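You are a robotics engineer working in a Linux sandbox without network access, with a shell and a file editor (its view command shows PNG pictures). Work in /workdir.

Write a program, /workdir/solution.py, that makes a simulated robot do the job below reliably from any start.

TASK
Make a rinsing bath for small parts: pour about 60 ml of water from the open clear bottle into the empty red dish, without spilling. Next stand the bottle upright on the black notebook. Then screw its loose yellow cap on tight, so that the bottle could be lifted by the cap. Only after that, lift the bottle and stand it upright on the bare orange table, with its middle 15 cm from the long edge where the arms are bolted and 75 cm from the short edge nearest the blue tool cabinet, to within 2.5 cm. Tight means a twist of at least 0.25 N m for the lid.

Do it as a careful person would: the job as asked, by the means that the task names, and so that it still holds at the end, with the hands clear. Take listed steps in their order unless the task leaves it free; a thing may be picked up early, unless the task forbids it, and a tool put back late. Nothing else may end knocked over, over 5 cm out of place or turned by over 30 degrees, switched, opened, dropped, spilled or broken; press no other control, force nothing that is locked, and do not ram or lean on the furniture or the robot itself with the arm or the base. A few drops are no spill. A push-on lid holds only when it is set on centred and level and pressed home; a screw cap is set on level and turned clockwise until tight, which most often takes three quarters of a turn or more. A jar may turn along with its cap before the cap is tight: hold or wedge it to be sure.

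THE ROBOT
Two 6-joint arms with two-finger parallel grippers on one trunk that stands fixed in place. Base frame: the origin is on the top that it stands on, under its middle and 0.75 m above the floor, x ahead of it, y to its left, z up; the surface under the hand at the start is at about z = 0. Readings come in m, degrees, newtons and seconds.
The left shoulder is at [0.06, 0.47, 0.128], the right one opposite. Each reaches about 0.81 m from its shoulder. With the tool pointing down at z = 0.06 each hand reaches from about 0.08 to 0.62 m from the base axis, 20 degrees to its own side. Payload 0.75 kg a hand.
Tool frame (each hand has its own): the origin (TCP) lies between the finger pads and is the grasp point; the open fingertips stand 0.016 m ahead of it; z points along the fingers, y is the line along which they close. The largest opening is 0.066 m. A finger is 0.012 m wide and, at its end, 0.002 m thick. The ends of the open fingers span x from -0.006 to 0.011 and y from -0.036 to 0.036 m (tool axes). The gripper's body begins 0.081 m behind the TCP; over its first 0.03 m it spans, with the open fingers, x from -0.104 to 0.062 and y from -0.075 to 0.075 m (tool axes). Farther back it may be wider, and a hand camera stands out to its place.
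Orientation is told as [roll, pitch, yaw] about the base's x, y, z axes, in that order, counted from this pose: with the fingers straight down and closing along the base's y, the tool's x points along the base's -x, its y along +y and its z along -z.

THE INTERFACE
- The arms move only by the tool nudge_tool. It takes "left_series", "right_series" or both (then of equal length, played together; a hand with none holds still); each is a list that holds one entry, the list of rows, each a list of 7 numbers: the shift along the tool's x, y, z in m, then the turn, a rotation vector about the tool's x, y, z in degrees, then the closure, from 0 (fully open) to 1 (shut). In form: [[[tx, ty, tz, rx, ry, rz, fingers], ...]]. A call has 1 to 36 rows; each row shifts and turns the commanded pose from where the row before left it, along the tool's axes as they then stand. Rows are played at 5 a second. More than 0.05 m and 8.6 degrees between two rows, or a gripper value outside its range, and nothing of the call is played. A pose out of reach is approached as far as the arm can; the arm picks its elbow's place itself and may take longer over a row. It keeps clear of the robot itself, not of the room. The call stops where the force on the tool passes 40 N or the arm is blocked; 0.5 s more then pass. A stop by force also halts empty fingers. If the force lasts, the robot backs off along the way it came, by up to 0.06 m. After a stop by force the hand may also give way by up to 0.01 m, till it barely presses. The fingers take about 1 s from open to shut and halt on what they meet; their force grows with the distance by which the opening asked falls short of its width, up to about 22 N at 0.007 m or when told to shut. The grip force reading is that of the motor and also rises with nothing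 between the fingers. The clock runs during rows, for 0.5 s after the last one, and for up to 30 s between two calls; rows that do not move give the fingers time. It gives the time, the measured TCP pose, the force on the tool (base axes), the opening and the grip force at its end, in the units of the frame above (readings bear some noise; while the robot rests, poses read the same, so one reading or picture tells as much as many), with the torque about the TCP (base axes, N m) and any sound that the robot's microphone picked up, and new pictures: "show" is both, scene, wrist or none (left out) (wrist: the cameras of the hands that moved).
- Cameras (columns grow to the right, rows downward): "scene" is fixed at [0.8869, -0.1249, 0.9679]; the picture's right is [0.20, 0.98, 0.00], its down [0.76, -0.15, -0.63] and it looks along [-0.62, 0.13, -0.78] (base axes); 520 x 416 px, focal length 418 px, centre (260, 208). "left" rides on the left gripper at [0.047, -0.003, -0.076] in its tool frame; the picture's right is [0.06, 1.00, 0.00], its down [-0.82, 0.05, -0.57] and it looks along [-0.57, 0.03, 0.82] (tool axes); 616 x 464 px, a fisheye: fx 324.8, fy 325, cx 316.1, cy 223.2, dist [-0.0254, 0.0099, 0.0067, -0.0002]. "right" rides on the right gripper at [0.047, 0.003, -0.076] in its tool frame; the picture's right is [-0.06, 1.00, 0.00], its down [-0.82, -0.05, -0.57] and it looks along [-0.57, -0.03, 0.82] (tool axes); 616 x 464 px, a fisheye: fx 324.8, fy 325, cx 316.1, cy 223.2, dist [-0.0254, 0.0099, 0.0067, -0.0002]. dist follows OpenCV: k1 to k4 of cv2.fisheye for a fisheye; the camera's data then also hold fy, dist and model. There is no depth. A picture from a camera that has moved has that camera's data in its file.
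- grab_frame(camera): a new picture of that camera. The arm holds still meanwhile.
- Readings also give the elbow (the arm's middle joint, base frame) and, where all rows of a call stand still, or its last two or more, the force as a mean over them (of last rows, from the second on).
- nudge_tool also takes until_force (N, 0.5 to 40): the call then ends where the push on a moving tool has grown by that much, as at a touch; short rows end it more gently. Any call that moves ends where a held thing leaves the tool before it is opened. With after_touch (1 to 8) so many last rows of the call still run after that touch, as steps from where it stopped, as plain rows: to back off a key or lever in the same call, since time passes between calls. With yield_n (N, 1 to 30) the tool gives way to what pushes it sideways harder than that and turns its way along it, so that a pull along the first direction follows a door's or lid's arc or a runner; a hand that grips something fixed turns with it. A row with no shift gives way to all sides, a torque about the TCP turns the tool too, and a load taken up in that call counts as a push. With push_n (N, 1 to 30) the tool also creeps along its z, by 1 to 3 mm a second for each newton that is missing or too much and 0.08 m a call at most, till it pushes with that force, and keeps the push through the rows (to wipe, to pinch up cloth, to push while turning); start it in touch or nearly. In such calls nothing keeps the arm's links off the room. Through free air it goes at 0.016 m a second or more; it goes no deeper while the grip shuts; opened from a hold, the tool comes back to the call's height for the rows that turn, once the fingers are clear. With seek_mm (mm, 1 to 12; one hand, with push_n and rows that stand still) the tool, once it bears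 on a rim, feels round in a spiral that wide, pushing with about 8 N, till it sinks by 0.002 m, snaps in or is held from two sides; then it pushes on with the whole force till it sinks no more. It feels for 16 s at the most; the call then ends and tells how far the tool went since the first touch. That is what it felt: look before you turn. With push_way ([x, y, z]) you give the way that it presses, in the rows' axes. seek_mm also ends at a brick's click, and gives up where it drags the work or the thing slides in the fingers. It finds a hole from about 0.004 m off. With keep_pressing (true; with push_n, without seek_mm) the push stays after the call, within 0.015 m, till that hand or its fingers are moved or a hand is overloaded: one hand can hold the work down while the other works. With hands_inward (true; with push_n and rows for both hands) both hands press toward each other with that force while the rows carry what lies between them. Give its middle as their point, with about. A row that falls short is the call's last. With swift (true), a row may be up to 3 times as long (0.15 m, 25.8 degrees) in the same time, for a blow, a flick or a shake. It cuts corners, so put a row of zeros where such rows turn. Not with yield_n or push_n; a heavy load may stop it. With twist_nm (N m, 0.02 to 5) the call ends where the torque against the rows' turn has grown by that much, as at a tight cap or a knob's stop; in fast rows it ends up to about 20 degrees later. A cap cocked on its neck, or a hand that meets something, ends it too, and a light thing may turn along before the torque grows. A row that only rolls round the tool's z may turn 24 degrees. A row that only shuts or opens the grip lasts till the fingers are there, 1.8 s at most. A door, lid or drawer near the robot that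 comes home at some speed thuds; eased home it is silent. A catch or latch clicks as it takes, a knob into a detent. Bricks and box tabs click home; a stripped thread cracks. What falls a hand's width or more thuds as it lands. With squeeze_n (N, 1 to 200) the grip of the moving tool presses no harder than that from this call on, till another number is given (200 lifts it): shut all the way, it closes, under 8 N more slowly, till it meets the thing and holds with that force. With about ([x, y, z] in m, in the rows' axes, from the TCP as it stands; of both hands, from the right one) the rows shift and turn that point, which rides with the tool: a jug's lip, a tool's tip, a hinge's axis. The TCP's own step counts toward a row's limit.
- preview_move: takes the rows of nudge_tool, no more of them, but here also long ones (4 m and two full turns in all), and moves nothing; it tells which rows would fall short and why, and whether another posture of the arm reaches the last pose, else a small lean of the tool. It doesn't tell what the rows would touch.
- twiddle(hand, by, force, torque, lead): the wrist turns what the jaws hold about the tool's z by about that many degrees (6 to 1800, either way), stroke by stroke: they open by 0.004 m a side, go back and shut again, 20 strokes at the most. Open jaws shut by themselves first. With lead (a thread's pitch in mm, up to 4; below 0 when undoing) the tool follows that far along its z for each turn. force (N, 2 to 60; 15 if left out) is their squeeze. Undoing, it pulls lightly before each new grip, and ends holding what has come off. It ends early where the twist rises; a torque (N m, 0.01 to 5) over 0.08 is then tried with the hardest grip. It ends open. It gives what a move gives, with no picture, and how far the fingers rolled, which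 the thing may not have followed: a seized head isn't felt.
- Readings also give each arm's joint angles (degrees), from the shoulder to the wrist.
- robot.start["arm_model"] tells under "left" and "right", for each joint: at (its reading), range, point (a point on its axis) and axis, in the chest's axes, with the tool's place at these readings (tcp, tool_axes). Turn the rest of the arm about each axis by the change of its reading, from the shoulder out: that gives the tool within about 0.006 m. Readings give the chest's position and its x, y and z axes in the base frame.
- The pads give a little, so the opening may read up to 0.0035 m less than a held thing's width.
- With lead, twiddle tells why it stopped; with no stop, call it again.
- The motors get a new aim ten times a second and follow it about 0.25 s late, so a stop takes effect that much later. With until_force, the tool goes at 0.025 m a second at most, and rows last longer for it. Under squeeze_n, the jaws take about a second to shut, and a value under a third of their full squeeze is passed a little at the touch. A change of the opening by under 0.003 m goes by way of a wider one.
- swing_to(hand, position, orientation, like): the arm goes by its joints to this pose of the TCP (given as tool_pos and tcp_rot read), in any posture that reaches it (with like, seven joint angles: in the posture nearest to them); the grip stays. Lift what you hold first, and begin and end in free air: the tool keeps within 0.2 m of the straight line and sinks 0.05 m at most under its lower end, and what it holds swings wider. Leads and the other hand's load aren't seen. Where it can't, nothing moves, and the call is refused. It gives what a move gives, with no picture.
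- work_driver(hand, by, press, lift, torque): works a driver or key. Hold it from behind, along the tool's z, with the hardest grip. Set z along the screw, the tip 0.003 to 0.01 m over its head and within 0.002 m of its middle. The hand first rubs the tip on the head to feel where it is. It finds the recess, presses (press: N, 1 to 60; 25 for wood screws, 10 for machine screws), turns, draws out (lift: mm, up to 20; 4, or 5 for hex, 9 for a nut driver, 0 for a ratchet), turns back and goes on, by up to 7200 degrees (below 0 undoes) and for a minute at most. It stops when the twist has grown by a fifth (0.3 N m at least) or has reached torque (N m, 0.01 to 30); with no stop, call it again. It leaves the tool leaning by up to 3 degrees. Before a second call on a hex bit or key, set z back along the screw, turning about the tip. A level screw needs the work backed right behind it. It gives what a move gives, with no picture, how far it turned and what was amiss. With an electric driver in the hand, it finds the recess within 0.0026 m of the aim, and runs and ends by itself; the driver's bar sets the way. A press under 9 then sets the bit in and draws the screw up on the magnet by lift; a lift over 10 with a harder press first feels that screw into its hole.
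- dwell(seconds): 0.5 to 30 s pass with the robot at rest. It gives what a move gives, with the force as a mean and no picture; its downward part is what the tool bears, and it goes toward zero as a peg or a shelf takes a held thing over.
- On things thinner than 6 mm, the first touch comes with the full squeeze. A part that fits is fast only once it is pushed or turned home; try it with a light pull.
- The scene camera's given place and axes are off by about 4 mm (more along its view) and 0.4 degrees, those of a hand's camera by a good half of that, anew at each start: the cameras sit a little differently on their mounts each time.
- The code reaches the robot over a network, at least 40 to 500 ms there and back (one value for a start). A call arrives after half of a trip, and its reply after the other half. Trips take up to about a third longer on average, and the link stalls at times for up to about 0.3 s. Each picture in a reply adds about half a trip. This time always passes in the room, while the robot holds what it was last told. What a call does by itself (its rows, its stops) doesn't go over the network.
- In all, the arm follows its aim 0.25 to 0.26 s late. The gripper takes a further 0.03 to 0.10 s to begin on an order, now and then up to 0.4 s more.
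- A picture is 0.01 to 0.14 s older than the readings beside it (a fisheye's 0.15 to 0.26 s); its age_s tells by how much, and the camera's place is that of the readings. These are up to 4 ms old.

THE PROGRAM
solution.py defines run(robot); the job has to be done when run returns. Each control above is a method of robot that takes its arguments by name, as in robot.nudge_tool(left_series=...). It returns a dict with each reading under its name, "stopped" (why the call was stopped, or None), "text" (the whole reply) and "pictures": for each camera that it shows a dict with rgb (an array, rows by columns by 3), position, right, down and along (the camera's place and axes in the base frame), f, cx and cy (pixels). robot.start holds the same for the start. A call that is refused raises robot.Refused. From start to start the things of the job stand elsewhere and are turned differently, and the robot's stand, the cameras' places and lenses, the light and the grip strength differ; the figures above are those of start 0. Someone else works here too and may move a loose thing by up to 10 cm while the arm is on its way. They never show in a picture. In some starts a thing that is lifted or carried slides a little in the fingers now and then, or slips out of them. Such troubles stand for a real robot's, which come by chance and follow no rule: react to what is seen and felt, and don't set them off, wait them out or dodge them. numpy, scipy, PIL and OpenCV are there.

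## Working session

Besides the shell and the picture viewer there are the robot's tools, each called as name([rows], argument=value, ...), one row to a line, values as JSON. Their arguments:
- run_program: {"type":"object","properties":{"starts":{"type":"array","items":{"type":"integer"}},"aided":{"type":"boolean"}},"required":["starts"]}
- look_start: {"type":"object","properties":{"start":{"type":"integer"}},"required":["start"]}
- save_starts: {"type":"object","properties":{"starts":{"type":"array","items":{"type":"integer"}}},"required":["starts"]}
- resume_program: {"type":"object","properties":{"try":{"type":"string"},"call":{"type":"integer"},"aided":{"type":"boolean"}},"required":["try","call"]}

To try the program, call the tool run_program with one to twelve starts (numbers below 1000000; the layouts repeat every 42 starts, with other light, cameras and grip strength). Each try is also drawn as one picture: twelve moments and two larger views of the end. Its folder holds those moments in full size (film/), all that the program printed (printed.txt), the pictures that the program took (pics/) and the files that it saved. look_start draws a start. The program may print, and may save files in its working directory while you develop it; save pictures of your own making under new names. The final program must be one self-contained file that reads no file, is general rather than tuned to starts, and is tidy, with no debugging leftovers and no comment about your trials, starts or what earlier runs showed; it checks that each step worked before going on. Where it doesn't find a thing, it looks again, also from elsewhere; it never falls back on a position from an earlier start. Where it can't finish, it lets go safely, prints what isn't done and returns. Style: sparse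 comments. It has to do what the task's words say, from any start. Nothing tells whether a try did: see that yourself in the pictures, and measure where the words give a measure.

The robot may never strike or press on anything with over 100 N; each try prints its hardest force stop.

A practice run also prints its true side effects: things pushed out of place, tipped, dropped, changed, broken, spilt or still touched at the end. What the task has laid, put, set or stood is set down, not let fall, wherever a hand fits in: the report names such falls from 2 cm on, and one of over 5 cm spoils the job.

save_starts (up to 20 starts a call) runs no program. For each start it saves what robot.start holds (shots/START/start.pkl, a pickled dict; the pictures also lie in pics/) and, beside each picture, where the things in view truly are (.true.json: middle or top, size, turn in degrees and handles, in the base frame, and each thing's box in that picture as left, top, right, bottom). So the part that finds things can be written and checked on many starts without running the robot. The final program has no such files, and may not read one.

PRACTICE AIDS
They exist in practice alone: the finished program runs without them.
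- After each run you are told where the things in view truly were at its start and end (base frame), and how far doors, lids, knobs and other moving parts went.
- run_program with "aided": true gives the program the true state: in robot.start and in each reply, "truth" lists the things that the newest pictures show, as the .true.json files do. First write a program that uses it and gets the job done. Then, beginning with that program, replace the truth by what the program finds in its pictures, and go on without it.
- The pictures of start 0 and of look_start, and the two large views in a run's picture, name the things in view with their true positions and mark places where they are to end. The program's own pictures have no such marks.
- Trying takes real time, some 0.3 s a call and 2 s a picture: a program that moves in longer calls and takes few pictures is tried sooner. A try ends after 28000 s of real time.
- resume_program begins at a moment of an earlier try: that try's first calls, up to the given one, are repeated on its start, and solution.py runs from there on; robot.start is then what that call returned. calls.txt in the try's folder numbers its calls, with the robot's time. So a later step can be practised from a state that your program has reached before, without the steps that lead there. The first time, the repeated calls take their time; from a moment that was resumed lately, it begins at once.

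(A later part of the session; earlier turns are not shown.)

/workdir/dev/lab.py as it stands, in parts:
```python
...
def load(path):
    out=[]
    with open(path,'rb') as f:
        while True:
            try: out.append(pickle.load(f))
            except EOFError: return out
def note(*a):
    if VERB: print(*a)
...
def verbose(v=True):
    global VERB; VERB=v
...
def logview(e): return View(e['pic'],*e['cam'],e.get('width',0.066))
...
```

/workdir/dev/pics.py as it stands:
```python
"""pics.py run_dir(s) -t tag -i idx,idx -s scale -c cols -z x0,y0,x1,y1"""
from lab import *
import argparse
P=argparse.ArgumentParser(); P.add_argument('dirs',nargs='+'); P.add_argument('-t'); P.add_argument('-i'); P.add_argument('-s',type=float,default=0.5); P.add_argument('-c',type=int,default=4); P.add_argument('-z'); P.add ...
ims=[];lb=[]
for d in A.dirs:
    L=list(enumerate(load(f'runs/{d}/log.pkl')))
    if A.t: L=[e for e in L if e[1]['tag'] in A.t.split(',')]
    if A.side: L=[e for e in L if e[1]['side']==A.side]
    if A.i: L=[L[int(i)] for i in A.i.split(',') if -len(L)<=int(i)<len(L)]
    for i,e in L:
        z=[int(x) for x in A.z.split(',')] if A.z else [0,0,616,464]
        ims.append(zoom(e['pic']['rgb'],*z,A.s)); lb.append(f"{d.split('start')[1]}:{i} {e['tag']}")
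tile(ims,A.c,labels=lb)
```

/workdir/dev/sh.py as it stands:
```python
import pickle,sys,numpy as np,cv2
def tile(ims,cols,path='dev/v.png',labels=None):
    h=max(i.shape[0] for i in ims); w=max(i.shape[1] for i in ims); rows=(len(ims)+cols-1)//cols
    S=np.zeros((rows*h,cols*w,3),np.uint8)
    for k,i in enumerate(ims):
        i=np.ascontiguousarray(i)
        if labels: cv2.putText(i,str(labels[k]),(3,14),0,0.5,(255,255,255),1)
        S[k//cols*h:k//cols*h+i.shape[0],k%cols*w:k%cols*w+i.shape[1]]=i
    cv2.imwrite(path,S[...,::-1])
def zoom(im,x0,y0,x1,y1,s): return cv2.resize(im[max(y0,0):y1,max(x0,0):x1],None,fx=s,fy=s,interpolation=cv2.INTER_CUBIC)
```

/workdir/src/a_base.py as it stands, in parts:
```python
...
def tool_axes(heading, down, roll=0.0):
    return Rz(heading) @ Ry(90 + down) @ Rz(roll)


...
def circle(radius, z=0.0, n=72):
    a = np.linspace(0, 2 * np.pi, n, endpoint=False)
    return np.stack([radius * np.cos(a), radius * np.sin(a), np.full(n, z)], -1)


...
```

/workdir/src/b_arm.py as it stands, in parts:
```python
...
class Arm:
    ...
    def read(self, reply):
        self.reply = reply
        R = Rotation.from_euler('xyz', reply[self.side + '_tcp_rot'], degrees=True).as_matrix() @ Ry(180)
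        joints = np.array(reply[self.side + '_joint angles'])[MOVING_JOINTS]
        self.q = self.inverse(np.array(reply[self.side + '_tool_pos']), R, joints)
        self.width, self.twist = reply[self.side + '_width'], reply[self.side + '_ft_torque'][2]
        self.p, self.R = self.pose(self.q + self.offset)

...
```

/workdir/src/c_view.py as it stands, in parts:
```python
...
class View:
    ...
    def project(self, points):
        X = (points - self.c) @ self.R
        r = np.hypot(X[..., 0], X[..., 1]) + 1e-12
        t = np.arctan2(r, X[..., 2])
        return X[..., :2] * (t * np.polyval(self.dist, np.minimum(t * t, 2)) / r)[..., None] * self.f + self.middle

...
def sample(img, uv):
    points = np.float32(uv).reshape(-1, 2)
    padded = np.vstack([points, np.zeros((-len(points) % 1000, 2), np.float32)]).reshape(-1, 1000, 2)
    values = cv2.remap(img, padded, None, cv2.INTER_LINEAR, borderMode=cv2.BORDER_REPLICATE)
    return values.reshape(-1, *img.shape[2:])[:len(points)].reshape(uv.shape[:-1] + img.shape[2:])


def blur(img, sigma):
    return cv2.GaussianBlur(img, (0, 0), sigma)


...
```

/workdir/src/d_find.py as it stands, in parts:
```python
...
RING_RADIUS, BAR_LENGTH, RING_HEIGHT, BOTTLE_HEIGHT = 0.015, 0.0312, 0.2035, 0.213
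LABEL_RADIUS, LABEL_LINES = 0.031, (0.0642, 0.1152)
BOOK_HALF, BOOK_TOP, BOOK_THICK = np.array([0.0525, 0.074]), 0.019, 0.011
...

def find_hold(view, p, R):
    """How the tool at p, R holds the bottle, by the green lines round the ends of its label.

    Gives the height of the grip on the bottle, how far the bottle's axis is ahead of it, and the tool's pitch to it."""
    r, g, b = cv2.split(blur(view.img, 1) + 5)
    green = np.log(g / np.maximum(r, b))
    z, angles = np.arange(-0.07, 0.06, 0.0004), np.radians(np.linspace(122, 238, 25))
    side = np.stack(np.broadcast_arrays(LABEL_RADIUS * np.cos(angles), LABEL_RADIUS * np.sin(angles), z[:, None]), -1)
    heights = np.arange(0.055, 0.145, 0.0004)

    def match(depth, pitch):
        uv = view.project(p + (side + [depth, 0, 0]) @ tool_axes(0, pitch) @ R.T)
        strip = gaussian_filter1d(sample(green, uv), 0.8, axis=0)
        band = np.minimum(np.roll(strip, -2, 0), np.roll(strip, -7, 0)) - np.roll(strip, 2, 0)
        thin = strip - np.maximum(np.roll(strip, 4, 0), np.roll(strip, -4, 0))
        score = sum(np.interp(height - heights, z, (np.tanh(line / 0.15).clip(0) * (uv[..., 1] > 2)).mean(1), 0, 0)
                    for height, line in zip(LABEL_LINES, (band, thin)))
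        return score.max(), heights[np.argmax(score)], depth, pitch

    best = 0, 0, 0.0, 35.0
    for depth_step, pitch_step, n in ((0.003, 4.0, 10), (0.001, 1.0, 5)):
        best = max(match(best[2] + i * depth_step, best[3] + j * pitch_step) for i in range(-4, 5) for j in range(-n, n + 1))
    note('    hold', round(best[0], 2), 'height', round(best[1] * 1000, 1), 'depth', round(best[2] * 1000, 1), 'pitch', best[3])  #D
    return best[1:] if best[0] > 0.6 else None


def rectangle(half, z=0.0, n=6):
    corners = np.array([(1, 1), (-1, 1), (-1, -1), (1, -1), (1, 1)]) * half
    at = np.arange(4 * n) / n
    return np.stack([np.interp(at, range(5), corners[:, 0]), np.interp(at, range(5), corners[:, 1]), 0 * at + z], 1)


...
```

run_program(starts=[0,5,7,13], aided=true)

```text
start 0: the program ran to its end; ended at 417 s after 196 calls; force stops 0; side effects: water is still touched; picture: runs/025_start0/film.png
truly, at the start (base frame, m): water bottle middle [0.052, -0.217, 0.107], turned 144.0 degrees; red parts dish middle [0.252, -0.325, 0.023], turned -112.0 degrees; notebook middle [0.454, -0.299, 0.013], turned 166.0 degrees; table front strip top [0.04, 0.15, 0.0], turned -90.0 degrees; front port wheel middle [0.455, 0.376, 0.144], turned to -0.0 degrees (shut 0.0, open 360.0); mouse cord middle [0.387, 0.45, 0.006]; mouse scroll wheel middle [0.365, 0.244, 0.025], turned to 0.0 degrees (shut 0.0, open 360.0); rear port wheel middle [0.404, -0.09, 0.178], turned to -0.0 degrees (shut 0.0, open 360.0); lid middle [0.08, -0.3, 0.007], turned -90.0 degrees; pendant reverse key middle [0.306, 0.741, 0.033], slid to -0.0 (shut 0.0, open 0.002); pliers middle [0.29, -0.678, 0.008], turned -10.0 degrees; computer mouse middle [0.357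, 0.213, 0.019], turned -106.0 degrees; small cutting mat middle [0.49, -0.276, 0.005], turned -89.0 degrees; pendant power knob middle [0.258, 0.764, 0.037], turned to 0.0 degrees (shut 0.0, open 90.0); pendant spin key middle [0.302, 0.77, 0.033], slid to -0.0 (shut 0.0, open 0.002); deck screw middle [0.609, 0.173, 0.347], turned -90.0 degrees
truly, at the end (base frame, m): water bottle middle [0.451, -0.32, 0.165], turned 43.0 degrees; red parts dish middle [0.252, -0.325, 0.023], turned -112.0 degrees; notebook middle [0.454, -0.299, 0.013], turned 166.0 degrees; table front strip top [0.04, 0.15, 0.0], turned -90.0 degrees; small cutting mat middle [0.49, -0.276, 0.005], turned -89.0 degrees; rear port wheel middle [0.404, -0.09, 0.178], turned to -0.0 degrees (shut 0.0, open 360.0); large cutting mat middle [0.625, -0.259, 0.002], turned -89.0 degrees; red wire spool middle [0.617, -0.097, 0.046], turned -90.0 degrees; lid middle [0.08, -0.3, 0.007], turned -90.0 degrees; deck screw middle [0.609, -0.012, 0.347], turned -90.0 degrees; computer mouse middle [0.357, 0.213, 0.019], turned -106.0 degrees; pliers middle [0.29, -0.678, 0.008], turned -10.0 degrees; drill chuck middle [0.893, -0.322, 0.195], turned to -0.0 degrees (shut 0.0, open 360.0); battery isolator knob middle [0.8, -0.1, 0.311], turned to 90.0 degrees (shut 0.0, open 90.0)
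truly, parts that move: front port wheel turns from 0 (shut) to 360 (open) degrees: -0 at the start, -0 to -0 on the way, -0 at the end; mouse scroll wheel turns from 0 (shut) to 360 (open) degrees: 0 at the start, 0 to 0 on the way, 0 at the end; rear port wheel turns from 0 (shut) to 360 (open) degrees: -0 at the start, -0 to -0 on the way, -0 at the end; pendant reverse key slides from 0 (shut) to 2 (open) mm: -0 at the start, -0 to -0 on the way, -0 at the end; pendant power knob turns from 0 (shut) to 90 (open) degrees: 0 at the start, 0 to 0 on the way, 0 at the end; pendant spin key slides from 0 (shut) to 2 (open) mm: -0 at the start, -0 to -0 on the way, -0 at the end; pendant forward key slides from 0 (shut) to 2 (open) mm: -0 at the start, -0 to -0 on the way, -0 at the end; battery isolator knob turns from 0 (shut) to 90 (open) degrees: 90 at the start, 90 to 90 on the way, 90 at the end
* notebook the notebook is not where it was seen
* notebook the notebook is not where it was seen
* notebook the notebook is not where it was seen
Not done: stand the bottle on the notebook; screw the cap on tight; stand the bottle at its place on the table (the notebook is not where it was seen).

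start 5: the program ran to its end; ended at 347 s after 175 calls; force stops 0; side effects: none; picture: runs/025_start5/film.png
truly, at the start (base frame, m): water bottle middle [0.119, -0.184, 0.107], turned -64.0 degrees; red parts dish middle [0.274, -0.418, 0.023], turned 15.0 degrees; notebook middle [0.461, -0.253, 0.013], turned -130.0 degrees; table front strip top [0.04, 0.15, 0.0], turned -90.0 degrees; front port wheel middle [0.455, 0.376, 0.144], turned to -0.0 degrees (shut 0.0, open 360.0); mouse cord middle [0.387, 0.45, 0.006]; pliers middle [0.289, -0.678, 0.008], turned -10.0 degrees; mouse scroll wheel middle [0.365, 0.244, 0.025], turned to 0.0 degrees (shut 0.0, open 360.0); pendant reverse key middle [0.306, 0.741, 0.033], slid to -0.0 (shut 0.0, open 0.002); small cutting mat middle [0.49, -0.276, 0.005], turned -89.0 degrees; computer mouse middle [0.357, 0.213, 0.019], turned -106.0 degrees; pendant power knob middle [0.259, 0.764, 0.037], turned to 0.0 degrees (shut 0.0, open 90.0); rear port wheel middle [0.404, -0.09, 0.178], turned to -0.0 degrees (shut 0.0, open 360.0); pendant spin key middle [0.302, 0.77, 0.033], slid to -0.0 (shut 0.0, open 0.002); marker pen middle [0.27, -0.755, 0.009], turned -6.0 degrees; radio pendant middle [0.327, 0.774, 0.015], turned -82.0 degrees
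truly, at the end (base frame, m): water bottle middle [0.462, -0.264, 0.125], turned -109.0 degrees; red parts dish middle [0.274, -0.418, 0.023], turned 15.0 degrees; notebook middle [0.461, -0.253, 0.013], turned -129.0 degrees; table front strip top [0.04, 0.15, 0.0], turned -90.0 degrees; lid middle [0.08, -0.3, 0.007], turned -90.0 degrees; front port wheel middle [0.455, 0.376, 0.144], turned to -0.0 degrees (shut 0.0, open 360.0); mouse cord middle [0.387, 0.45, 0.006]; green wire spool middle [0.572, 0.375, 0.056], turned -90.0 degrees; computer mouse middle [0.357, 0.213, 0.019], turned -106.0 degrees; small cutting mat middle [0.49, -0.276, 0.005], turned -89.0 degrees; rear port wheel middle [0.404, -0.09, 0.178], turned to -0.0 degrees (shut 0.0, open 360.0); pliers middle [0.289, -0.678, 0.008], turned -10.0 degrees
truly, parts that move: front port wheel turns from 0 (shut) to 360 (open) degrees: -0 at the start, -0 to -0 on the way, -0 at the end; mouse scroll wheel turns from 0 (shut) to 360 (open) degrees: 0 at the start, 0 to 0 on the way, 0 at the end; pendant reverse key slides from 0 (shut) to 2 (open) mm: -0 at the start, -0 to -0 on the way, -0 at the end; pendant power knob turns from 0 (shut) to 90 (open) degrees: 0 at the start, 0 to 0 on the way, 0 at the end; rear port wheel turns from 0 (shut) to 360 (open) degrees: -0 at the start, -0 to -0 on the way, -0 at the end; pendant spin key slides from 0 (shut) to 2 (open) mm: -0 at the start, -0 to -0 on the way, -0 at the end; pendant forward key slides from 0 (shut) to 2 (open) mm: -0 at the start, -0 to -0 on the way, -0 at the end; drill chuck turns from 0 (shut) to 360 (open) degrees: -0 at the start, -0 to -0 on the way, -0 at the end
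* take cap the cap is not where it was seen
* take cap the cap is not where it was seen
* take cap the cap is not where it was seen
Not done: screw the cap on tight; stand the bottle at its place on the table (the cap is not where it was seen).

start 7: the program ran to its end; ended at 425 s after 309 calls; force stops 1, the hardest at 44 N; side effects: water/cap is still touched; picture: runs/025_start7/film.png
truly, at the start (base frame, m): water bottle middle [0.083, -0.105, 0.107], turned 88.0 degrees; red parts dish middle [0.26, -0.427, 0.023], turned -56.0 degrees; notebook middle [0.46, -0.406, 0.013], turned -50.0 degrees; table front strip top [0.04, 0.15, 0.0], turned -90.0 degrees; front port wheel middle [0.455, 0.376, 0.144], turned to -0.0 degrees (shut 0.0, open 360.0); mouse cord middle [0.387, 0.45, 0.006]; pliers middle [0.289, -0.678, 0.008], turned -10.0 degrees; mouse scroll wheel middle [0.365, 0.244, 0.025], turned to 0.0 degrees (shut 0.0, open 360.0); green wire spool middle [0.572, 0.375, 0.056], turned -90.0 degrees; pendant reverse key middle [0.306, 0.741, 0.033], slid to -0.0 (shut 0.0, open 0.002); computer mouse middle [0.357, 0.213, 0.019], turned -106.0 degrees; small cutting mat middle [0.49, -0.276, 0.005], turned -89.0 degrees; pendant power knob middle [0.259, 0.764, 0.037], turned to 0.0 degrees (shut 0.0, open 90.0); marker pen middle [0.27, -0.755, 0.009], turned -6.0 degrees; rear port wheel middle [0.404, -0.09, 0.178], turned to -0.0 degrees (shut 0.0, open 360.0); pendant spin key middle [0.302, 0.77, 0.033], slid to -0.0 (shut 0.0, open 0.002)
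truly, at the end (base frame, m): water bottle middle [0.448, -0.397, 0.125], turned 7.0 degrees; red parts dish middle [0.26, -0.427, 0.023], turned -56.0 degrees; notebook middle [0.46, -0.406, 0.013], turned -50.0 degrees; table front strip top [0.04, 0.15, 0.0], turned -90.0 degrees; lid middle [0.013, -0.249, 0.35], turned -80.0 degrees; front port wheel middle [0.455, 0.376, 0.144], turned to -0.0 degrees (shut 0.0, open 360.0); mouse cord middle [0.387, 0.45, 0.006]; green wire spool middle [0.572, 0.375, 0.056], turned -90.0 degrees; computer mouse middle [0.357, 0.213, 0.019], turned -106.0 degrees
truly, parts that move: front port wheel turns from 0 (shut) to 360 (open) degrees: -0 at the start, -0 to -0 on the way, -0 at the end; mouse scroll wheel turns from 0 (shut) to 360 (open) degrees: 0 at the start, 0 to 0 on the way, 0 at the end; pendant reverse key slides from 0 (shut) to 2 (open) mm: -0 at the start, -0 to -0 on the way, -0 at the end; pendant power knob turns from 0 (shut) to 90 (open) degrees: 0 at the start, 0 to 0 on the way, 0 at the end; rear port wheel turns from 0 (shut) to 360 (open) degrees: -0 at the start, -0 to -0 on the way, -0 at the end; pendant spin key slides from 0 (shut) to 2 (open) mm: -0 at the start, -0 to -0 on the way, -0 at the end; pendant forward key slides from 0 (shut) to 2 (open) mm: -0 at the start, -0 to -0 on the way, -0 at the end; drill chuck turns from 0 (shut) to 360 (open) degrees: -0 at the start, -0 to -0 on the way, -0 at the end
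* notebook the notebook is not where it was seen
* seat cap the cap does not go over the neck
** recover the arm was stopped on its way
* locate cap the cap is not to be seen
Not done: screw the cap on tight; stand the bottle at its place on the table (the cap is not to be seen).

start 13: the program ran to its end; ended at 437 s after 271 calls; force stops 0; side effects: none; picture: runs/025_start13/film.png
truly, at the start (base frame, m): water bottle middle [0.01, -0.17, 0.107], turned 26.0 degrees; red parts dish middle [0.264, -0.432, 0.023], turned 69.0 degrees; notebook middle [0.45, -0.377, 0.013], turned -131.0 degrees; table front strip top [0.04, 0.15, 0.0], turned -90.0 degrees; front port wheel middle [0.455, 0.376, 0.144], turned to -0.0 degrees (shut 0.0, open 360.0); rear port wheel middle [0.404, -0.09, 0.178], turned to -0.0 degrees (shut 0.0, open 360.0); mouse cord middle [0.387, 0.45, 0.006]; lid middle [0.08, -0.3, 0.007], turned -90.0 degrees; mouse scroll wheel middle [0.365, 0.244, 0.025], turned to 0.0 degrees (shut 0.0, open 360.0); small cutting mat middle [0.49, -0.276, 0.005], turned -89.0 degrees; pendant reverse key middle [0.306, 0.741, 0.033], slid to -0.0 (shut 0.0, open 0.002); computer mouse middle [0.357, 0.213, 0.019], turned -106.0 degrees; pendant power knob middle [0.259, 0.764, 0.037], turned to 0.0 degrees (shut 0.0, open 90.0); pendant spin key middle [0.302, 0.77, 0.033], slid to -0.0 (shut 0.0, open 0.002); radio pendant middle [0.327, 0.774, 0.015], turned -82.0 degrees; pendant forward key middle [0.298, 0.8, 0.033], slid to -0.0 (shut 0.0, open 0.002)
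truly, at the end (base frame, m): water bottle middle [0.458, -0.372, 0.125], turned -110.0 degrees; red parts dish middle [0.264, -0.432, 0.023], turned 69.0 degrees; notebook middle [0.45, -0.377, 0.013], turned -131.0 degrees; table front strip top [0.04, 0.15, 0.0], turned -90.0 degrees; lid middle [0.08, -0.3, 0.007], turned -90.0 degrees; front port wheel middle [0.455, 0.376, 0.144], turned to -0.0 degrees (shut 0.0, open 360.0); mouse cord middle [0.387, 0.45, 0.006]; green wire spool middle [0.572, 0.375, 0.056], turned -90.0 degrees; pendant reverse key middle [0.306, 0.741, 0.033], slid to -0.0 (shut 0.0, open 0.002); computer mouse middle [0.357, 0.213, 0.019], turned -106.0 degrees; pendant power knob middle [0.259, 0.764, 0.037], turned to 0.0 degrees (shut 0.0, open 90.0); small cutting mat middle [0.49, -0.276, 0.005], turned -89.0 degrees; rear port wheel middle [0.404, -0.09, 0.178], turned to -0.0 degrees (shut 0.0, open 360.0); radio pendant middle [0.327, 0.774, 0.015], turned -82.0 degrees; pliers middle [0.289, -0.678, 0.008], turned -10.0 degrees
truly, parts that move: front port wheel turns from 0 (shut) to 360 (open) degrees: -0 at the start, -0 to -0 on the way, -0 at the end; rear port wheel turns from 0 (shut) to 360 (open) degrees: -0 at the start, -0 to -0 on the way, -0 at the end; mouse scroll wheel turns from 0 (shut) to 360 (open) degrees: 0 at the start, 0 to 0 on the way, 0 at the end; pendant reverse key slides from 0 (shut) to 2 (open) mm: -0 at the start, -0 to -0 on the way, -0 at the end; pendant power knob turns from 0 (shut) to 90 (open) degrees: 0 at the start, 0 to 0 on the way, 0 at the end; pendant spin key slides from 0 (shut) to 2 (open) mm: -0 at the start, -0 to -0 on the way, -0 at the end; pendant forward key slides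 from 0 (shut) to 2 (open) mm: -0 at the start, -0 to -0 on the way, -0 at the end; drill chuck turns from 0 (shut) to 360 (open) degrees: -0 at the start, -0 to -0 on the way, -0 at the end
* take bottle the bottle has slid in the fingers
* take bottle the bottle has slid in the fingers
* take cap the cap is not where it was seen
* take cap the cap is not where it was seen
* take cap the cap is not where it was seen
Not done: screw the cap on tight; stand the bottle at its place on the table (the cap is not where it was seen).
```

```bash
cd /workdir; cat > dev/n.sh <<'E'
#!/bin/bash
# n.sh run from to : notes without the motion lines
sed -n "/== $2/,/== ${3:-zzzz}/p" /workdir/runs/$1/notes.txt | grep -v "^  \. " | sed "s/'bottle', /b/; s/'lid', /l/; s/  pic /P/" | cut -c1-${4:-130}
E
chmod +x dev/n.sh; dev/n.sh 025_start0 sight | grep -v "search\|^    dish\|^P.*left\|ring" | head -60; python dev/pics.py 025_start0 025_start7 -t "sight,notebook" --side left -i 0,1,2 -s 0.8 -c 3
```

```text
== sight
    book [  0.4596  -0.3275   0.019    0.       0.     166.8111] 0.89 0.64
sighted {'notebook': array([ 0.013, -0.031,  0.   ,  0.   ,  0.   ,  0.27 ]), 'dish': array([ 0.003, -0.016,  0.01 , -0.293,  0.14
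== locate bottle
P11 right (b[0.052, -0.217, 0.107], 144.0, 0) (l[0.08, -0.3, 0.007], -90.0, 0)
== take bottle
P12 right (b[0.052, -0.217, 0.107], 144.0, 0) (l[0.08, -0.3, 0.007], -90.0, 0)
P13 right (b[0.052, -0.217, 0.107], 144.0, 0) (l[0.08, -0.3, 0.007], -90.0, 0)
P14 right (b[0.053, -0.217, 0.107], 144.0, 0) (l[0.08, -0.3, 0.007], -90.0, 0)
    hold 1.27 height 75.8 depth 2.0 pitch 23.0
P15 right (b[0.05, -0.218, 0.191], 144.0, 2) (l[0.08, -0.3, 0.007], -90.0, 0)
    hold 1.29 height 75.0 depth 3.0 pitch 24.0
== pour
moved dish [ 0.    -0.     0.001 -0.146  0.076  0.   ]
    water [-24.32] [0.8]
P18 right (b[0.303, -0.438, 0.131], 142.0, 70) (l[0.08, -0.3, 0.007], -90.0, 0)
    hold 1.36 height 74.2 depth 5.0 pitch 27.0
TILT 78.0
    water [-28.83] [8.45]
VOLUME 22.7
P20 right (b[0.304, -0.437, 0.123], 149.0, 76) (l[0.08, -0.3, 0.007], -90.0, 0)
    hold 1.32 height 75.0 depth 4.0 pitch 27.0
TILT 79.61537123024465
    water [-25.88] [8.28]
VOLUME 52.2
P22 right (b[0.305, -0.437, 0.121], 152.0, 78) (l[0.08, -0.3, 0.007], -90.0, 0)
    hold 1.33 height 77.0 depth 1.0 pitch 22.0
TILT 79.75498538613323
    water [-25.3] [8.46]
VOLUME 58.0
P24 right (b[0.311, -0.461, 0.203], 125.0, 6) (l[0.08, -0.3, 0.007], -90.0, 0)
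    hold 1.34 height 75.0 depth 3.0 pitch 24.0
== notebook
P25 right (b[0.454, -0.32, 0.199], 73.0, 5) (l[0.08, -0.3, 0.007], -90.0, 0)
    hold 1.26 height 77.4 depth 0.0 pitch 19.0
FAILED the notebook is not where it was seen
P27 right (b[0.451, -0.32, 0.164], 72.0, 1) (l[0.08, -0.3, 0.007], -90.0, 0)
== recover
P28 right (b[0.451, -0.32, 0.184], 72.0, 2) (l[0.08, -0.3, 0.007], -90.0, 0)
    hold 1.28 height 77.4 depth 0.0 pitch 19.0
P29 right (b[0.052, -0.218, 0.197], 144.0, 1) (l[0.08, -0.3, 0.007], -90.0, 0)
    hold 1.31 height 75.8 depth 2.0 pitch 23.0
P30 right (b[0.051, -0.218, 0.143], 144.0, 3) (l[0.08, -0.3, 0.007], -90.0, 0)
    hold 1.28 height 74.6 depth 4.0 pitch 26.0
== locate notebook
P31 right (b[0.065, -0.23, 0.107], 130.0, 0) (l[0.08, -0.3, 0.007], -90.0, 0)
    book [  0.4463  -0.2968   0.019    0.       0.     166.4651] 1.0 0.68
== sight
    book [  0.4581  -0.3274   0.019    0.       0.     166.7186] 1.0 0.56
sighted {'notebook': array([ 0.012, -0.031,  0.   ,  0.   ,  0.   ,  0.253])}
== locate bottle
P33 right (b[0.065, -0.23, 0.107], 130.0, 0) (l[0.08, -0.3, 0.007], -90.0, 0)
== take bottle
P34 right (b[0.065, -0.23, 0.107], 130.0, 0) (l[0.08, -0.3, 0.007], -90.0, 0)
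P35 right (b[0.065, -0.23, 0.107], 130.0, 0) (l[0.08, -0.3, 0.007], -90.0, 0)
P36 right (b[0.066, -0.229, 0.107], 129.0, 0) (l[0.08, -0.3, 0.007], -90.0, 0)
    hold 1.41 height 76.2 depth 1.0 pitch 23.0
P37 right (b[0.065, -0.23, 0.193], 130.0, 2) (l[0.08, -0.3, 0.007], -90.0, 0)
    hold 1.42 height 76.2 depth 1.0 pitch 23.0
== notebook
```

View /workdir/dev/v.png

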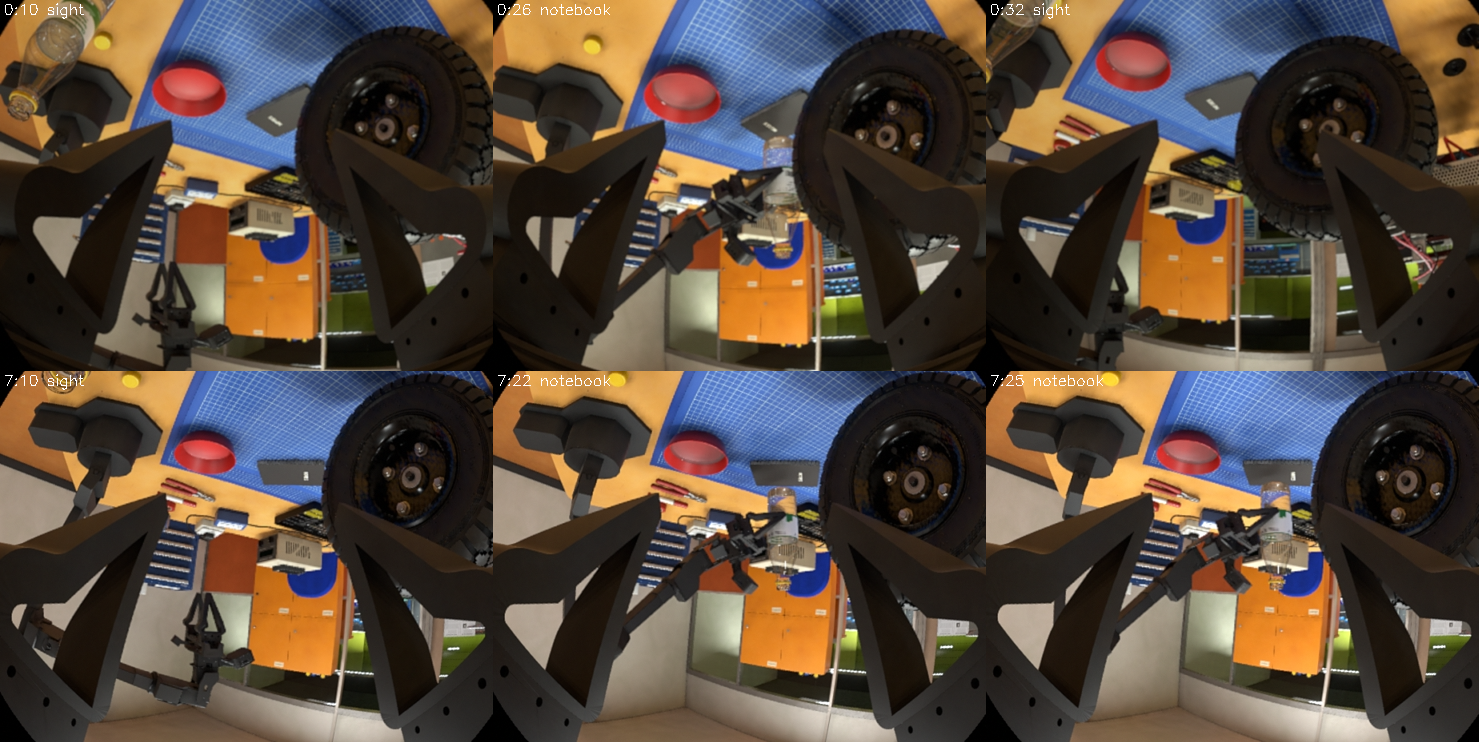

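```bash
cd /workdir; dev/n.sh 025_start5 "take cap" | head -14; dev/n.sh 025_start13 "take cap" | head -5; for s in 5 13; do dev/n.sh 025_start$s "take bottle" "take cap" | grep -A1 "^P.*right" | grep -v "^--" | sed 's/(l\[.*//' | grep -B1 hold | grep -v "^--" | paste - - ; done;  python dev/pics.py 025_start5 025_start13 -t "take cap" -i 0,1,2 -s 0.7 -c 3
```

```text
== take cap
P35 right (b[0.462, -0.264, 0.125], -109.0, 0) (l[0.08, -0.3, 0.007], -90.0, 0)
    cap search [ 0.0843 -0.3012  0.    ] 0.1
    cap [ 0.0842 -0.3004  0.    ] 1.0 1.0
P36 right (b[0.462, -0.264, 0.125], -109.0, 0) (l[0.08, -0.3, 0.007], -90.0, 0)
    cap [ 0.0848 -0.3016 -0.0012] 1.0 0.99
P37 right (b[0.462, -0.264, 0.125], -109.0, 0) (l[0.08, -0.3, 0.007], -90.0, 0)
    cap [ 0.0823 -0.2995 -0.0008] 1.0 1.0
P38 right (b[0.462, -0.264, 0.125], -109.0, 0) (l[0.08, -0.3, 0.007], -90.0, 0)
    cap [ 0.084  -0.3    -0.0009] 1.0 0.99
pinpoint [ 0.083  -0.3011  0.0031  0.0007] [0.0002]
P39 right (b[0.462, -0.264, 0.125], -109.0, 0) (l[0.08, -0.3, 0.007], -90.0, 0)
    cap [ 0.0835 -0.3006  0.0031] 1.0 0.39
FAILED the cap is not where it was seen
== take cap
P54 right (b[0.458, -0.372, 0.125], -110.0, 0) (l[0.08, -0.3, 0.007], -90.0, 0)
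    cap search [ 0.0652 -0.2978  0.    ] 0.1
    cap [ 0.0646 -0.2998  0.    ] 1.0 0.97
P55 right (b[0.458, -0.372, 0.125], -110.0, 0) (l[0.08, -0.3, 0.007], -90.0, 0)
P14 right (b[0.118, -0.184, 0.107], -64.0, 0) 	    hold 1.1 height 74.6 depth 4.0 pitch 20.0
P15 right (b[0.118, -0.187, 0.188], -64.0, 2) 	    hold 1.05 height 75.8 depth 1.0 pitch 21.0
P18 right (b[0.269, -0.551, 0.133], -93.0, 65) 	    hold 1.29 height 84.6 depth -6.0 pitch 20.0
P20 right (b[0.27, -0.542, 0.12], -95.0, 70) 	    hold 1.29 height 84.6 depth -6.0 pitch 20.0
P22 right (b[0.271, -0.543, 0.116], -95.0, 71) 	    hold 1.19 height 86.2 depth -6.0 pitch 20.0
P24 right (b[0.272, -0.542, 0.112], -96.0, 73) 	    hold 1.14 height 86.2 depth -6.0 pitch 20.0
P26 right (b[0.272, -0.542, 0.109], -97.0, 75) 	    hold 1.17 height 86.2 depth -6.0 pitch 20.0
P28 right (b[0.272, -0.542, 0.106], -100.0, 77) 	    hold 1.18 height 86.6 depth -6.0 pitch 19.0
P30 right (b[0.268, -0.568, 0.202], -92.0, 1) 	    hold 1.2 height 80.2 depth -2.0 pitch 34.0
P31 right (b[0.461, -0.264, 0.199], -113.0, 12) 	    hold 1.16 height 85.4 depth -6.0 pitch 22.0
P32 right (b[0.464, -0.263, 0.164], -114.0, 1) 	    hold 1.2 height 85.0 depth -6.0 pitch 23.0
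P14 right (b[0.01, -0.17, 0.107], 26.0, 0) 	    hold 1.1 height 71.8 depth 15.0 pitch 36.0
P15 right (b[0.006, -0.173, 0.19], 27.0, 2) 	    hold 1.16 height 72.2 depth 14.0 pitch 35.0
P17 right (b[0.0, -0.17, 0.182], 28.0, 16) 	    hold 1.14 height 78.6 depth 3.0 pitch 30.0
P18 right (b[0.006, -0.17, 0.193], 27.0, 11) 	    hold 1.1 height 72.2 depth 14.0 pitch 35.0
P19 right (b[0.014, -0.175, 0.137], 27.0, 15) 	    hold 1.14 height 72.2 depth 14.0 pitch 35.0
P27 right (b[0.044, -0.196, 0.107], 4.0, 0) 	    hold 1.18 height 73.0 depth 11.0 pitch 29.0
P28 right (b[0.041, -0.2, 0.192], 4.0, 2) 	    hold 1.17 height 73.0 depth 11.0 pitch 29.0
P30 right (b[0.039, -0.197, 0.186], 4.0, 10) 	    hold 1.15 height 73.0 depth 11.0 pitch 29.0
P31 right (b[0.047, -0.204, 0.187], 4.0, 9) 	    hold 1.13 height 73.0 depth 11.0 pitch 29.0
P32 right (b[0.047, -0.202, 0.14], 4.0, 9) 	    hold 1.15 height 73.4 depth 11.0 pitch 30.0
P39 right (b[0.067, -0.219, 0.107], -19.0, 0) 	    hold 1.19 height 83.0 depth -1.0 pitch 21.0
P40 right (b[0.066, -0.222, 0.192], -22.0, 2) 	    hold 1.26 height 82.6 depth -2.0 pitch 23.0
P43 right (b[0.256, -0.556, 0.127], -44.0, 68) 	    hold 1.43 height 83.8 depth -4.0 pitch 23.0
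P45 right (b[0.256, -0.556, 0.117], -37.0, 74) 	    hold 1.33 height 83.8 depth -4.0 pitch 23.0
P47 right (b[0.257, -0.556, 0.114], -36.0, 76) 	    hold 1.44 height 83.8 depth -3.0 pitch 23.0
P49 right (b[0.251, -0.574, 0.199], -76.0, 1) 	    hold 1.41 height 87.4 depth -4.0 pitch 21.0
P50 right (b[0.446, -0.373, 0.204], -108.0, 1) 	    hold 1.4 height 85.0 depth -2.0 pitch 28.0
P51 right (b[0.453, -0.372, 0.165], -109.0, 6) 	    hold 1.43 height 86.6 depth -3.0 pitch 23.0
```

View /workdir/dev/v.png

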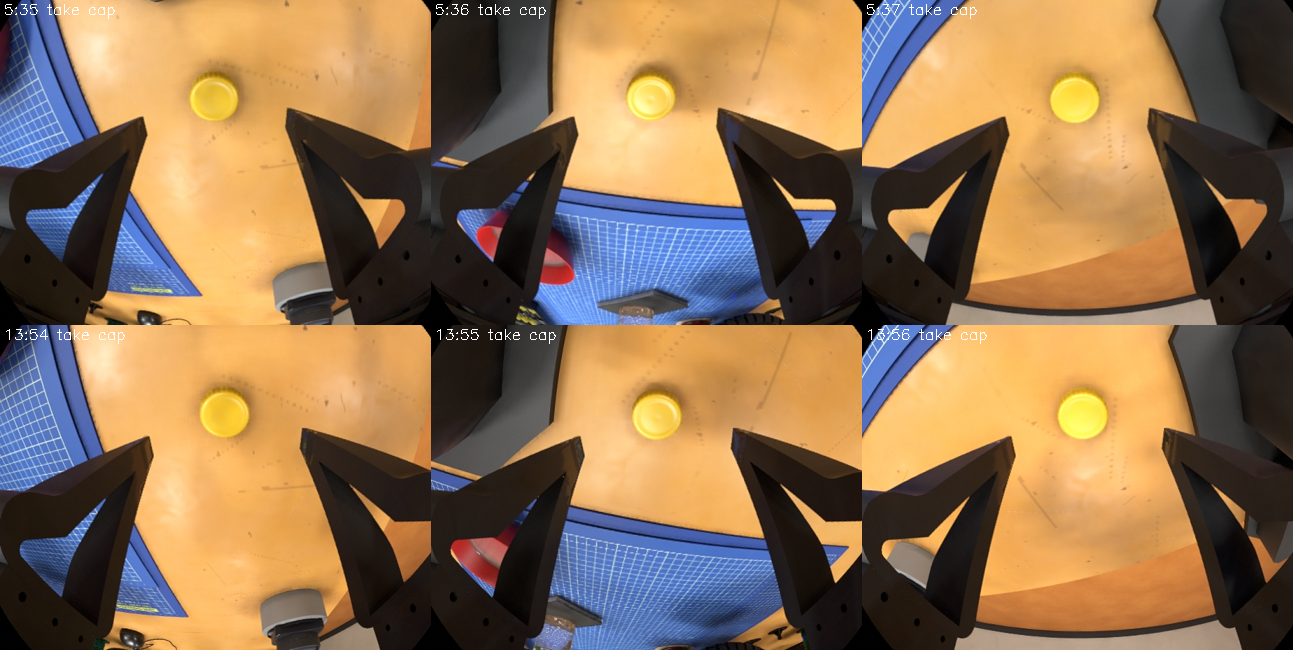

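```bash
cd /workdir; cat > dev/h1.py <<'E'
from lab import *
ims=[];lb=[]
for r,i,h in (('025_start13',14,(0.0718,0.015,36)),('025_start13',14,(0.079,0.001,20)),('025_start5',18,(0.0846,-0.006,20)),('025_start0',18,(0.0742,0.005,27))):
    L=load(f'/workdir/runs/{r}/log.pkl')
    e=L[i]; v=logview(e)
    A=e['R']@tool_axes(0,h[2]).T
    im=e['pic']['rgb'].copy()
    for z in LABEL_LINES:
        a=np.radians(np.linspace(122,238,25)); P=np.stack([0.031*np.cos(a)+h[1],0.031*np.sin(a),z-h[0]+0*a],1)
        for p in v.project(e['p']+P@A.T): cv2.circle(im,(int(round(p[0])),int(round(p[1]))),1,(255,0,0),-1)
    ims.append(zoom(im,150,0,470,464,1.2)); lb.append(f"{r} {i} {h}")
tile(ims,4,labels=lb)
E
python dev/h1.py;  dev/n.sh 025_start7 "take cap" | grep -v "search\|^    ring" | head -50
```

```text
== take cap
P45 right (b[0.448, -0.397, 0.125], 7.0, 0) (l[0.08, -0.3, 0.007], -90.0, 0)
    cap [ 0.0908 -0.2993  0.    ] 1.0 1.0
P46 right (b[0.448, -0.397, 0.125], 7.0, 0) (l[0.08, -0.3, 0.007], -90.0, 0)
    cap [ 0.0916 -0.2984 -0.0012] 1.0 0.99
P47 right (b[0.448, -0.397, 0.125], 7.0, 0) (l[0.08, -0.3, 0.007], -90.0, 0)
    cap [ 0.0909 -0.2994 -0.0008] 1.0 1.0
P48 right (b[0.448, -0.397, 0.125], 7.0, 0) (l[0.08, -0.3, 0.007], -90.0, 0)
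    cap [ 0.0911 -0.2986 -0.001 ] 1.0 1.0
pinpoint [ 0.0914 -0.299  -0.0002 -0.0005] [0.0002]
P49 right (b[0.448, -0.397, 0.125], 7.0, 0) (l[0.08, -0.3, 0.007], -90.0, 0)
    cap [ 0.0914 -0.2994 -0.0002] 1.0 0.82
cap in hand [-0.0004  0.0001  0.0187]
P50 right (b[0.448, -0.397, 0.125], 7.0, 0) (l[0.082, -0.3, 0.007], -90.0, 0)
P51 right (b[0.448, -0.397, 0.125], 7.0, 0) (l[0.081, -0.296, 0.283], -90.0, 1)
== seat cap
P52 right (b[0.448, -0.397, 0.125], 7.0, 0) (l[0.457, -0.399, 0.271], 111.0, 1)
P53 right (b[0.448, -0.397, 0.125], 7.0, 0) (l[0.456, -0.399, 0.27], 111.0, 1)
P54 right (b[0.448, -0.397, 0.125], 7.0, 0) (l[0.456, -0.398, 0.269], -130.0, 1)
P55 right (b[0.448, -0.397, 0.125], 7.0, 0) (l[0.455, -0.398, 0.269], -10.0, 1)
pinpoint [ 0.4556 -0.3996  0.2237  0.0002] [0.0003]
P56 right (b[0.448, -0.397, 0.125], 7.0, 0) (l[0.449, -0.398, 0.244], -9.0, 2)
off [-0.08 -1.03 17.35]
P57 right (b[0.448, -0.397, 0.125], 7.0, 0) (l[0.448, -0.397, 0.241], -10.0, 2)
off [ 0.49  0.68 13.79]
P58 right (b[0.448, -0.397, 0.125], 7.0, 0) (l[0.449, -0.398, 0.241], -10.0, 1)
off [-0.51 -0.28 13.79]
P59 right (b[0.448, -0.397, 0.125], 7.0, 0) (l[0.449, -0.399, 0.238], -10.0, 1)
HEIGHT [ 1.1 -1.7 11.7]
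P60 right (b[0.448, -0.397, 0.125], 7.0, 0) (l[0.449, -0.399, 0.243], -10.0, 1)
off [-0.74 -1.11 16.16]
P61 right (b[0.448, -0.397, 0.125], 7.0, 0) (l[0.45, -0.399, 0.241], -10.0, 1)
off [-1.78 -0.85 14.55]
P62 right (b[0.448, -0.397, 0.125], 7.0, 0) (l[0.449, -0.398, 0.241], -10.0, 1)
off [-0.76 -0.75 14.12]
P63 right (b[0.448, -0.397, 0.125], 7.0, 0) (l[0.449, -0.398, 0.238], -10.0, 0)
HEIGHT [ 1.1 -0.7 11.4]
P64 right (b[0.448, -0.397, 0.125], 7.0, 0) (l[0.449, -0.399, 0.241], -10.0, 1)
off [-1.12 -1.01 14.3 ]
P65 right (b[0.448, -0.397, 0.125], 7.0, 0) (l[0.449, -0.398, 0.241], -10.0, 1)
off [-1.05 -0.52 14.4 ]
P66 right (b[0.448, -0.397, 0.125], 7.0, 0) (l[0.449, -0.398, 0.241], -10.0, 1)
off [-1.38 -0.75 13.87]
P67 right (b[0.448, -0.397, 0.125], 7.0, 0) (l[0.449, -0.398, 0.238], -10.0, 0)
HEIGHT [ 1.  -0.8 11.3]
P68 right (b[0.448, -0.397, 0.125], 7.0, 0) (l[0.449, -0.398, 0.241], -10.0, 1)
off [-1.11 -0.05 14.66]
P69 right (b[0.448, -0.397, 0.125], 7.0, 0) (l[0.449, -0.398, 0.238], -10.0, 1)
off [-0.86 -0.34 11.4 ]
P70 right (b[0.448, -0.397, 0.125], 7.0, 0) (l[0.449, -0.398, 0.241], -10.0, 1)
```

View /workdir/dev/v.png

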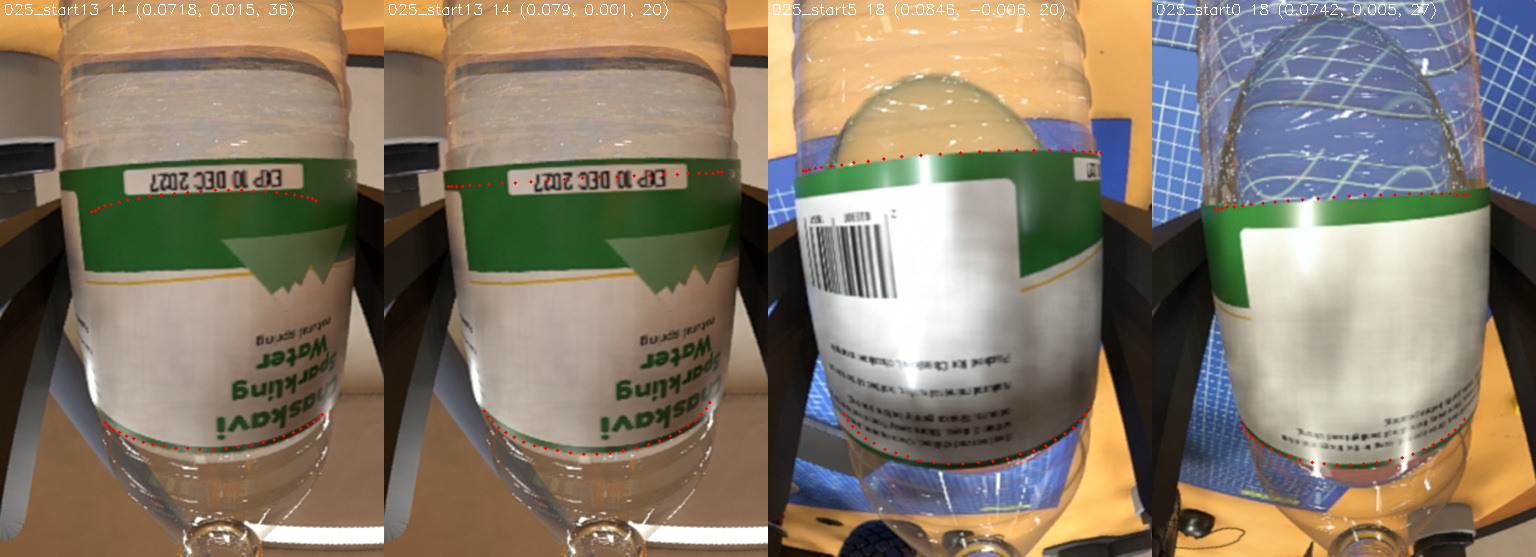

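```bash
cd /workdir; python - <<'E'
s=open('src/d_find.py').read()
a=s.index('def find_hold'); b=s.index('def rectangle')
s=s[:a]+'''class Label:
    """Follows the print on a held bottle's label, to tell how the bottle sits in the fingers.

    A hold is the grip's height on the bottle, how far the bottle's axis is ahead of it, and the tool's pitch to it."""
    HEIGHTS, ANGLES = np.arange(-0.085, 0.065, 0.0005), np.radians(np.arange(118, 243, 2))

    def __init__(self, view, p, R, hold):
        rows = np.flatnonzero(np.abs(self.HEIGHTS + hold[0] - LABEL_MIDDLE) < LABEL_HALF)
        self.print = self.unroll(view, p, R, *hold[1:])[rows, 6:-6]
        self.foot = hold[0] + self.HEIGHTS[rows[0]]

    def unroll(self, view, p, R, depth, pitch):
        x, y, z = np.broadcast_arrays(0.031 * np.cos(self.ANGLES) + depth, 0.031 * np.sin(self.ANGLES), self.HEIGHTS[:, None])
        uv = view.project(p + np.stack([x, y, z], -1) @ tool_axes(0, pitch) @ R.T)
        strip = np.log(sample(view.img, uv)[..., 0] + 10)
        return np.float32(np.tanh((blur(strip, 1.2) - blur(strip, 4)) / 0.15) * (uv[..., 1] > 2))

    def hold(self, view, p, R):
        def match(depth, pitch):
            likeness = cv2.matchTemplate(self.unroll(view, p, R, depth, pitch), self.print, cv2.TM_CCORR).max(1)
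            return likeness.max() / (self.print ** 2).sum(), self.foot - self.HEIGHTS[np.argmax(likeness)], depth, pitch

        best = 0, 0, 0.0, 35.0
        for depth_step, pitch_step, n in ((0.003, 5.0, 7), (0.001, 1.0, 5)):
            best = max(match(best[2] + i * depth_step, best[3] + j * pitch_step)
                       for i in range(-4, 5) for j in range(-n, n + 1))
        note('    hold', round(best[0], 2), 'height', round(best[1] * 1000, 1), 'depth', round(best[2] * 1000, 1), 'pitch', best[3])  #D
        return best[1:] if best[0] > 0.4 else None


'''+s[b:]
s=s.replace('LABEL_RADIUS, LABEL_LINES = 0.031, (0.0642, 0.1152)','LABEL_MIDDLE, LABEL_HALF = 0.09, 0.03')
open('src/d_find.py','w').write(s)
E
cat > dev/h2.py <<'E'
from lab import *
verbose()
for r,ref,h,idx in (('024_start0',13,(0.1,0,15),(14,15,31)),('024_start7',13,(0.1,0,15),(15,26,27)),('023_start5',13,(0.1,0,15),(14,15)),('024_start1',13,(0.1,0,15),(15,24)),
   ('025_start0',14,(0.078,0,20),(15,18,22,25)),('025_start5',14,(0.078,0,20),(15,18,28,30,31)),('025_start13',14,(0.078,0,20),(15,17,19)),('025_start13',39,(0.078,0,20),(40,43,49,50))):
    L=load(f'runs/{r}/log.pkl'); e=L[ref]; lab_=Label(logview(e),e['p'],e['R'],h)
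    t=[t for t in e['truth'] if t['name']=='water bottle'][0]
    for i in idx:
        e=L[i]; v=logview(e); t0=time.time()
        f=lab_.hold(v,e['p'],e['R'])
        t=[t for t in e['truth'] if t['name']=='water bottle'][0]
        if not f: print(); continue
        A=e['R']@tool_axes(0,f[2]).T
        print(r,i,'tilt',round(np.degrees(np.arccos(A[2,2])),1),t.get('tilt'),'centre err',((e['p']+A@[f[1],0,0.1065-f[0]]-t['centre'])*1000).round(1),round(time.time()-t0,2))
E
python dev/h2.py | paste - - | cut -c1-200
```

```text
    hold 0.96 height 100.0 depth 0.0 pitch 15.0	024_start0 14 tilt 1.9 2 centre err [-8.2  1.1  1.8] 0.68
    hold 0.77 height 105.0 depth -3.0 pitch 43.0	024_start0 15 tilt 40.5 39 centre err [-7.6  0.4 -2.3] 0.68
    hold 0.62 height 104.0 depth -7.0 pitch 55.0	024_start0 31 tilt 58.6 59 centre err [-7.3 -0.4  0.8] 0.63
    hold 0.83 height 104.0 depth -8.0 pitch 24.0	024_start7 15 tilt 59.2 61 centre err [ 8.1 -6.4 -1. ] 0.62
    hold 0.74 height 104.0 depth -9.0 pitch 27.0	024_start7 26 tilt 33.9 35 centre err [ 7.7 -3.8 -1.9] 0.66
    hold 0.74 height 104.0 depth -9.0 pitch 26.0	024_start7 27 tilt 11.2 10 centre err [10.1 -0.1  2.3] 0.69
    hold 0.25 height 87.0 depth 8.0 pitch 28.0	
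    hold 0.25 height 138.5 depth 9.0 pitch 64.0	
    hold 0.85 height 100.5 depth 0.0 pitch 14.0	024_start1 15 tilt 69.1 68 centre err [  1.1 -11.5  -1. ] 0.6
    hold 0.88 height 100.0 depth 0.0 pitch 17.0	024_start1 24 tilt 1.9 2 centre err [ 4.1 -7.2 -1.7] 0.69
    hold 0.94 height 78.0 depth 0.0 pitch 20.0	025_start0 15 tilt 2.0 2 centre err [-7.   1.   0.3] 0.78
    hold 0.72 height 78.0 depth 0.0 pitch 20.0	025_start0 18 tilt 70.3 70 centre err [-6.5  0.8  0.3] 0.73
    hold 0.74 height 78.0 depth 0.0 pitch 20.0	025_start0 22 tilt 77.4 78 centre err [-7.1  1.1 -0.2] 0.64
    hold 0.72 height 78.0 depth 0.0 pitch 20.0	025_start0 25 tilt 4.6 5 centre err [-6.7 -0.7  0.4] 0.79
    hold 0.89 height 80.0 depth -4.0 pitch 19.0	025_start5 15 tilt 2.9 2 centre err [ 3.9 -3.  -0.7] 0.8
    hold 0.69 height 85.5 depth -8.0 pitch 22.0	025_start5 18 tilt 65.3 65 centre err [ 0.8 -5.3  1.2] 0.78
    hold 0.67 height 88.0 depth -9.0 pitch 21.0	025_start5 28 tilt 78.5 77 centre err [-0.1 -6.1  1.9] 0.77
    hold 0.7 height 88.0 depth -9.0 pitch 21.0	025_start5 30 tilt 0.9 1 centre err [ 0.3 -2.8 -1.3] 0.7
    hold 0.64 height 88.0 depth -9.0 pitch 21.0	025_start5 31 tilt 13.6 12 centre err [ 1.4 -5.9  0.8] 0.76
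    hold 0.93 height 78.0 depth 0.0 pitch 20.0	025_start13 15 tilt 2.6 2 centre err [-14.2   1.   -1.2] 0.7
    hold 0.83 height 78.0 depth 0.0 pitch 20.0	025_start13 17 tilt 16.4 16 centre err [-14.1   0.9  -1.1] 0.66
    hold 0.84 height 78.0 depth 0.0 pitch 20.0	025_start13 19 tilt 15.6 15 centre err [-14.4   0.7  -0.5] 0.63
    hold 0.91 height 79.0 depth -2.0 pitch 19.0	025_start13 40 tilt 2.4 2 centre err [-16.    1.2   0.7] 0.69
    hold 0.77 height 79.0 depth -3.0 pitch 21.0	025_start13 43 tilt 68.0 68 centre err [-14.    8.2   2.5] 0.73
    hold 0.72 height 82.0 depth -2.0 pitch 22.0	025_start13 49 tilt 2.2 1 centre err [-12.4   2.5   2.1] 0.7
    hold 0.7 height 82.0 depth -2.0 pitch 22.0	025_start13 50 tilt 0.1 1 centre err [-15.3   4.4   0.5] 0.68
```

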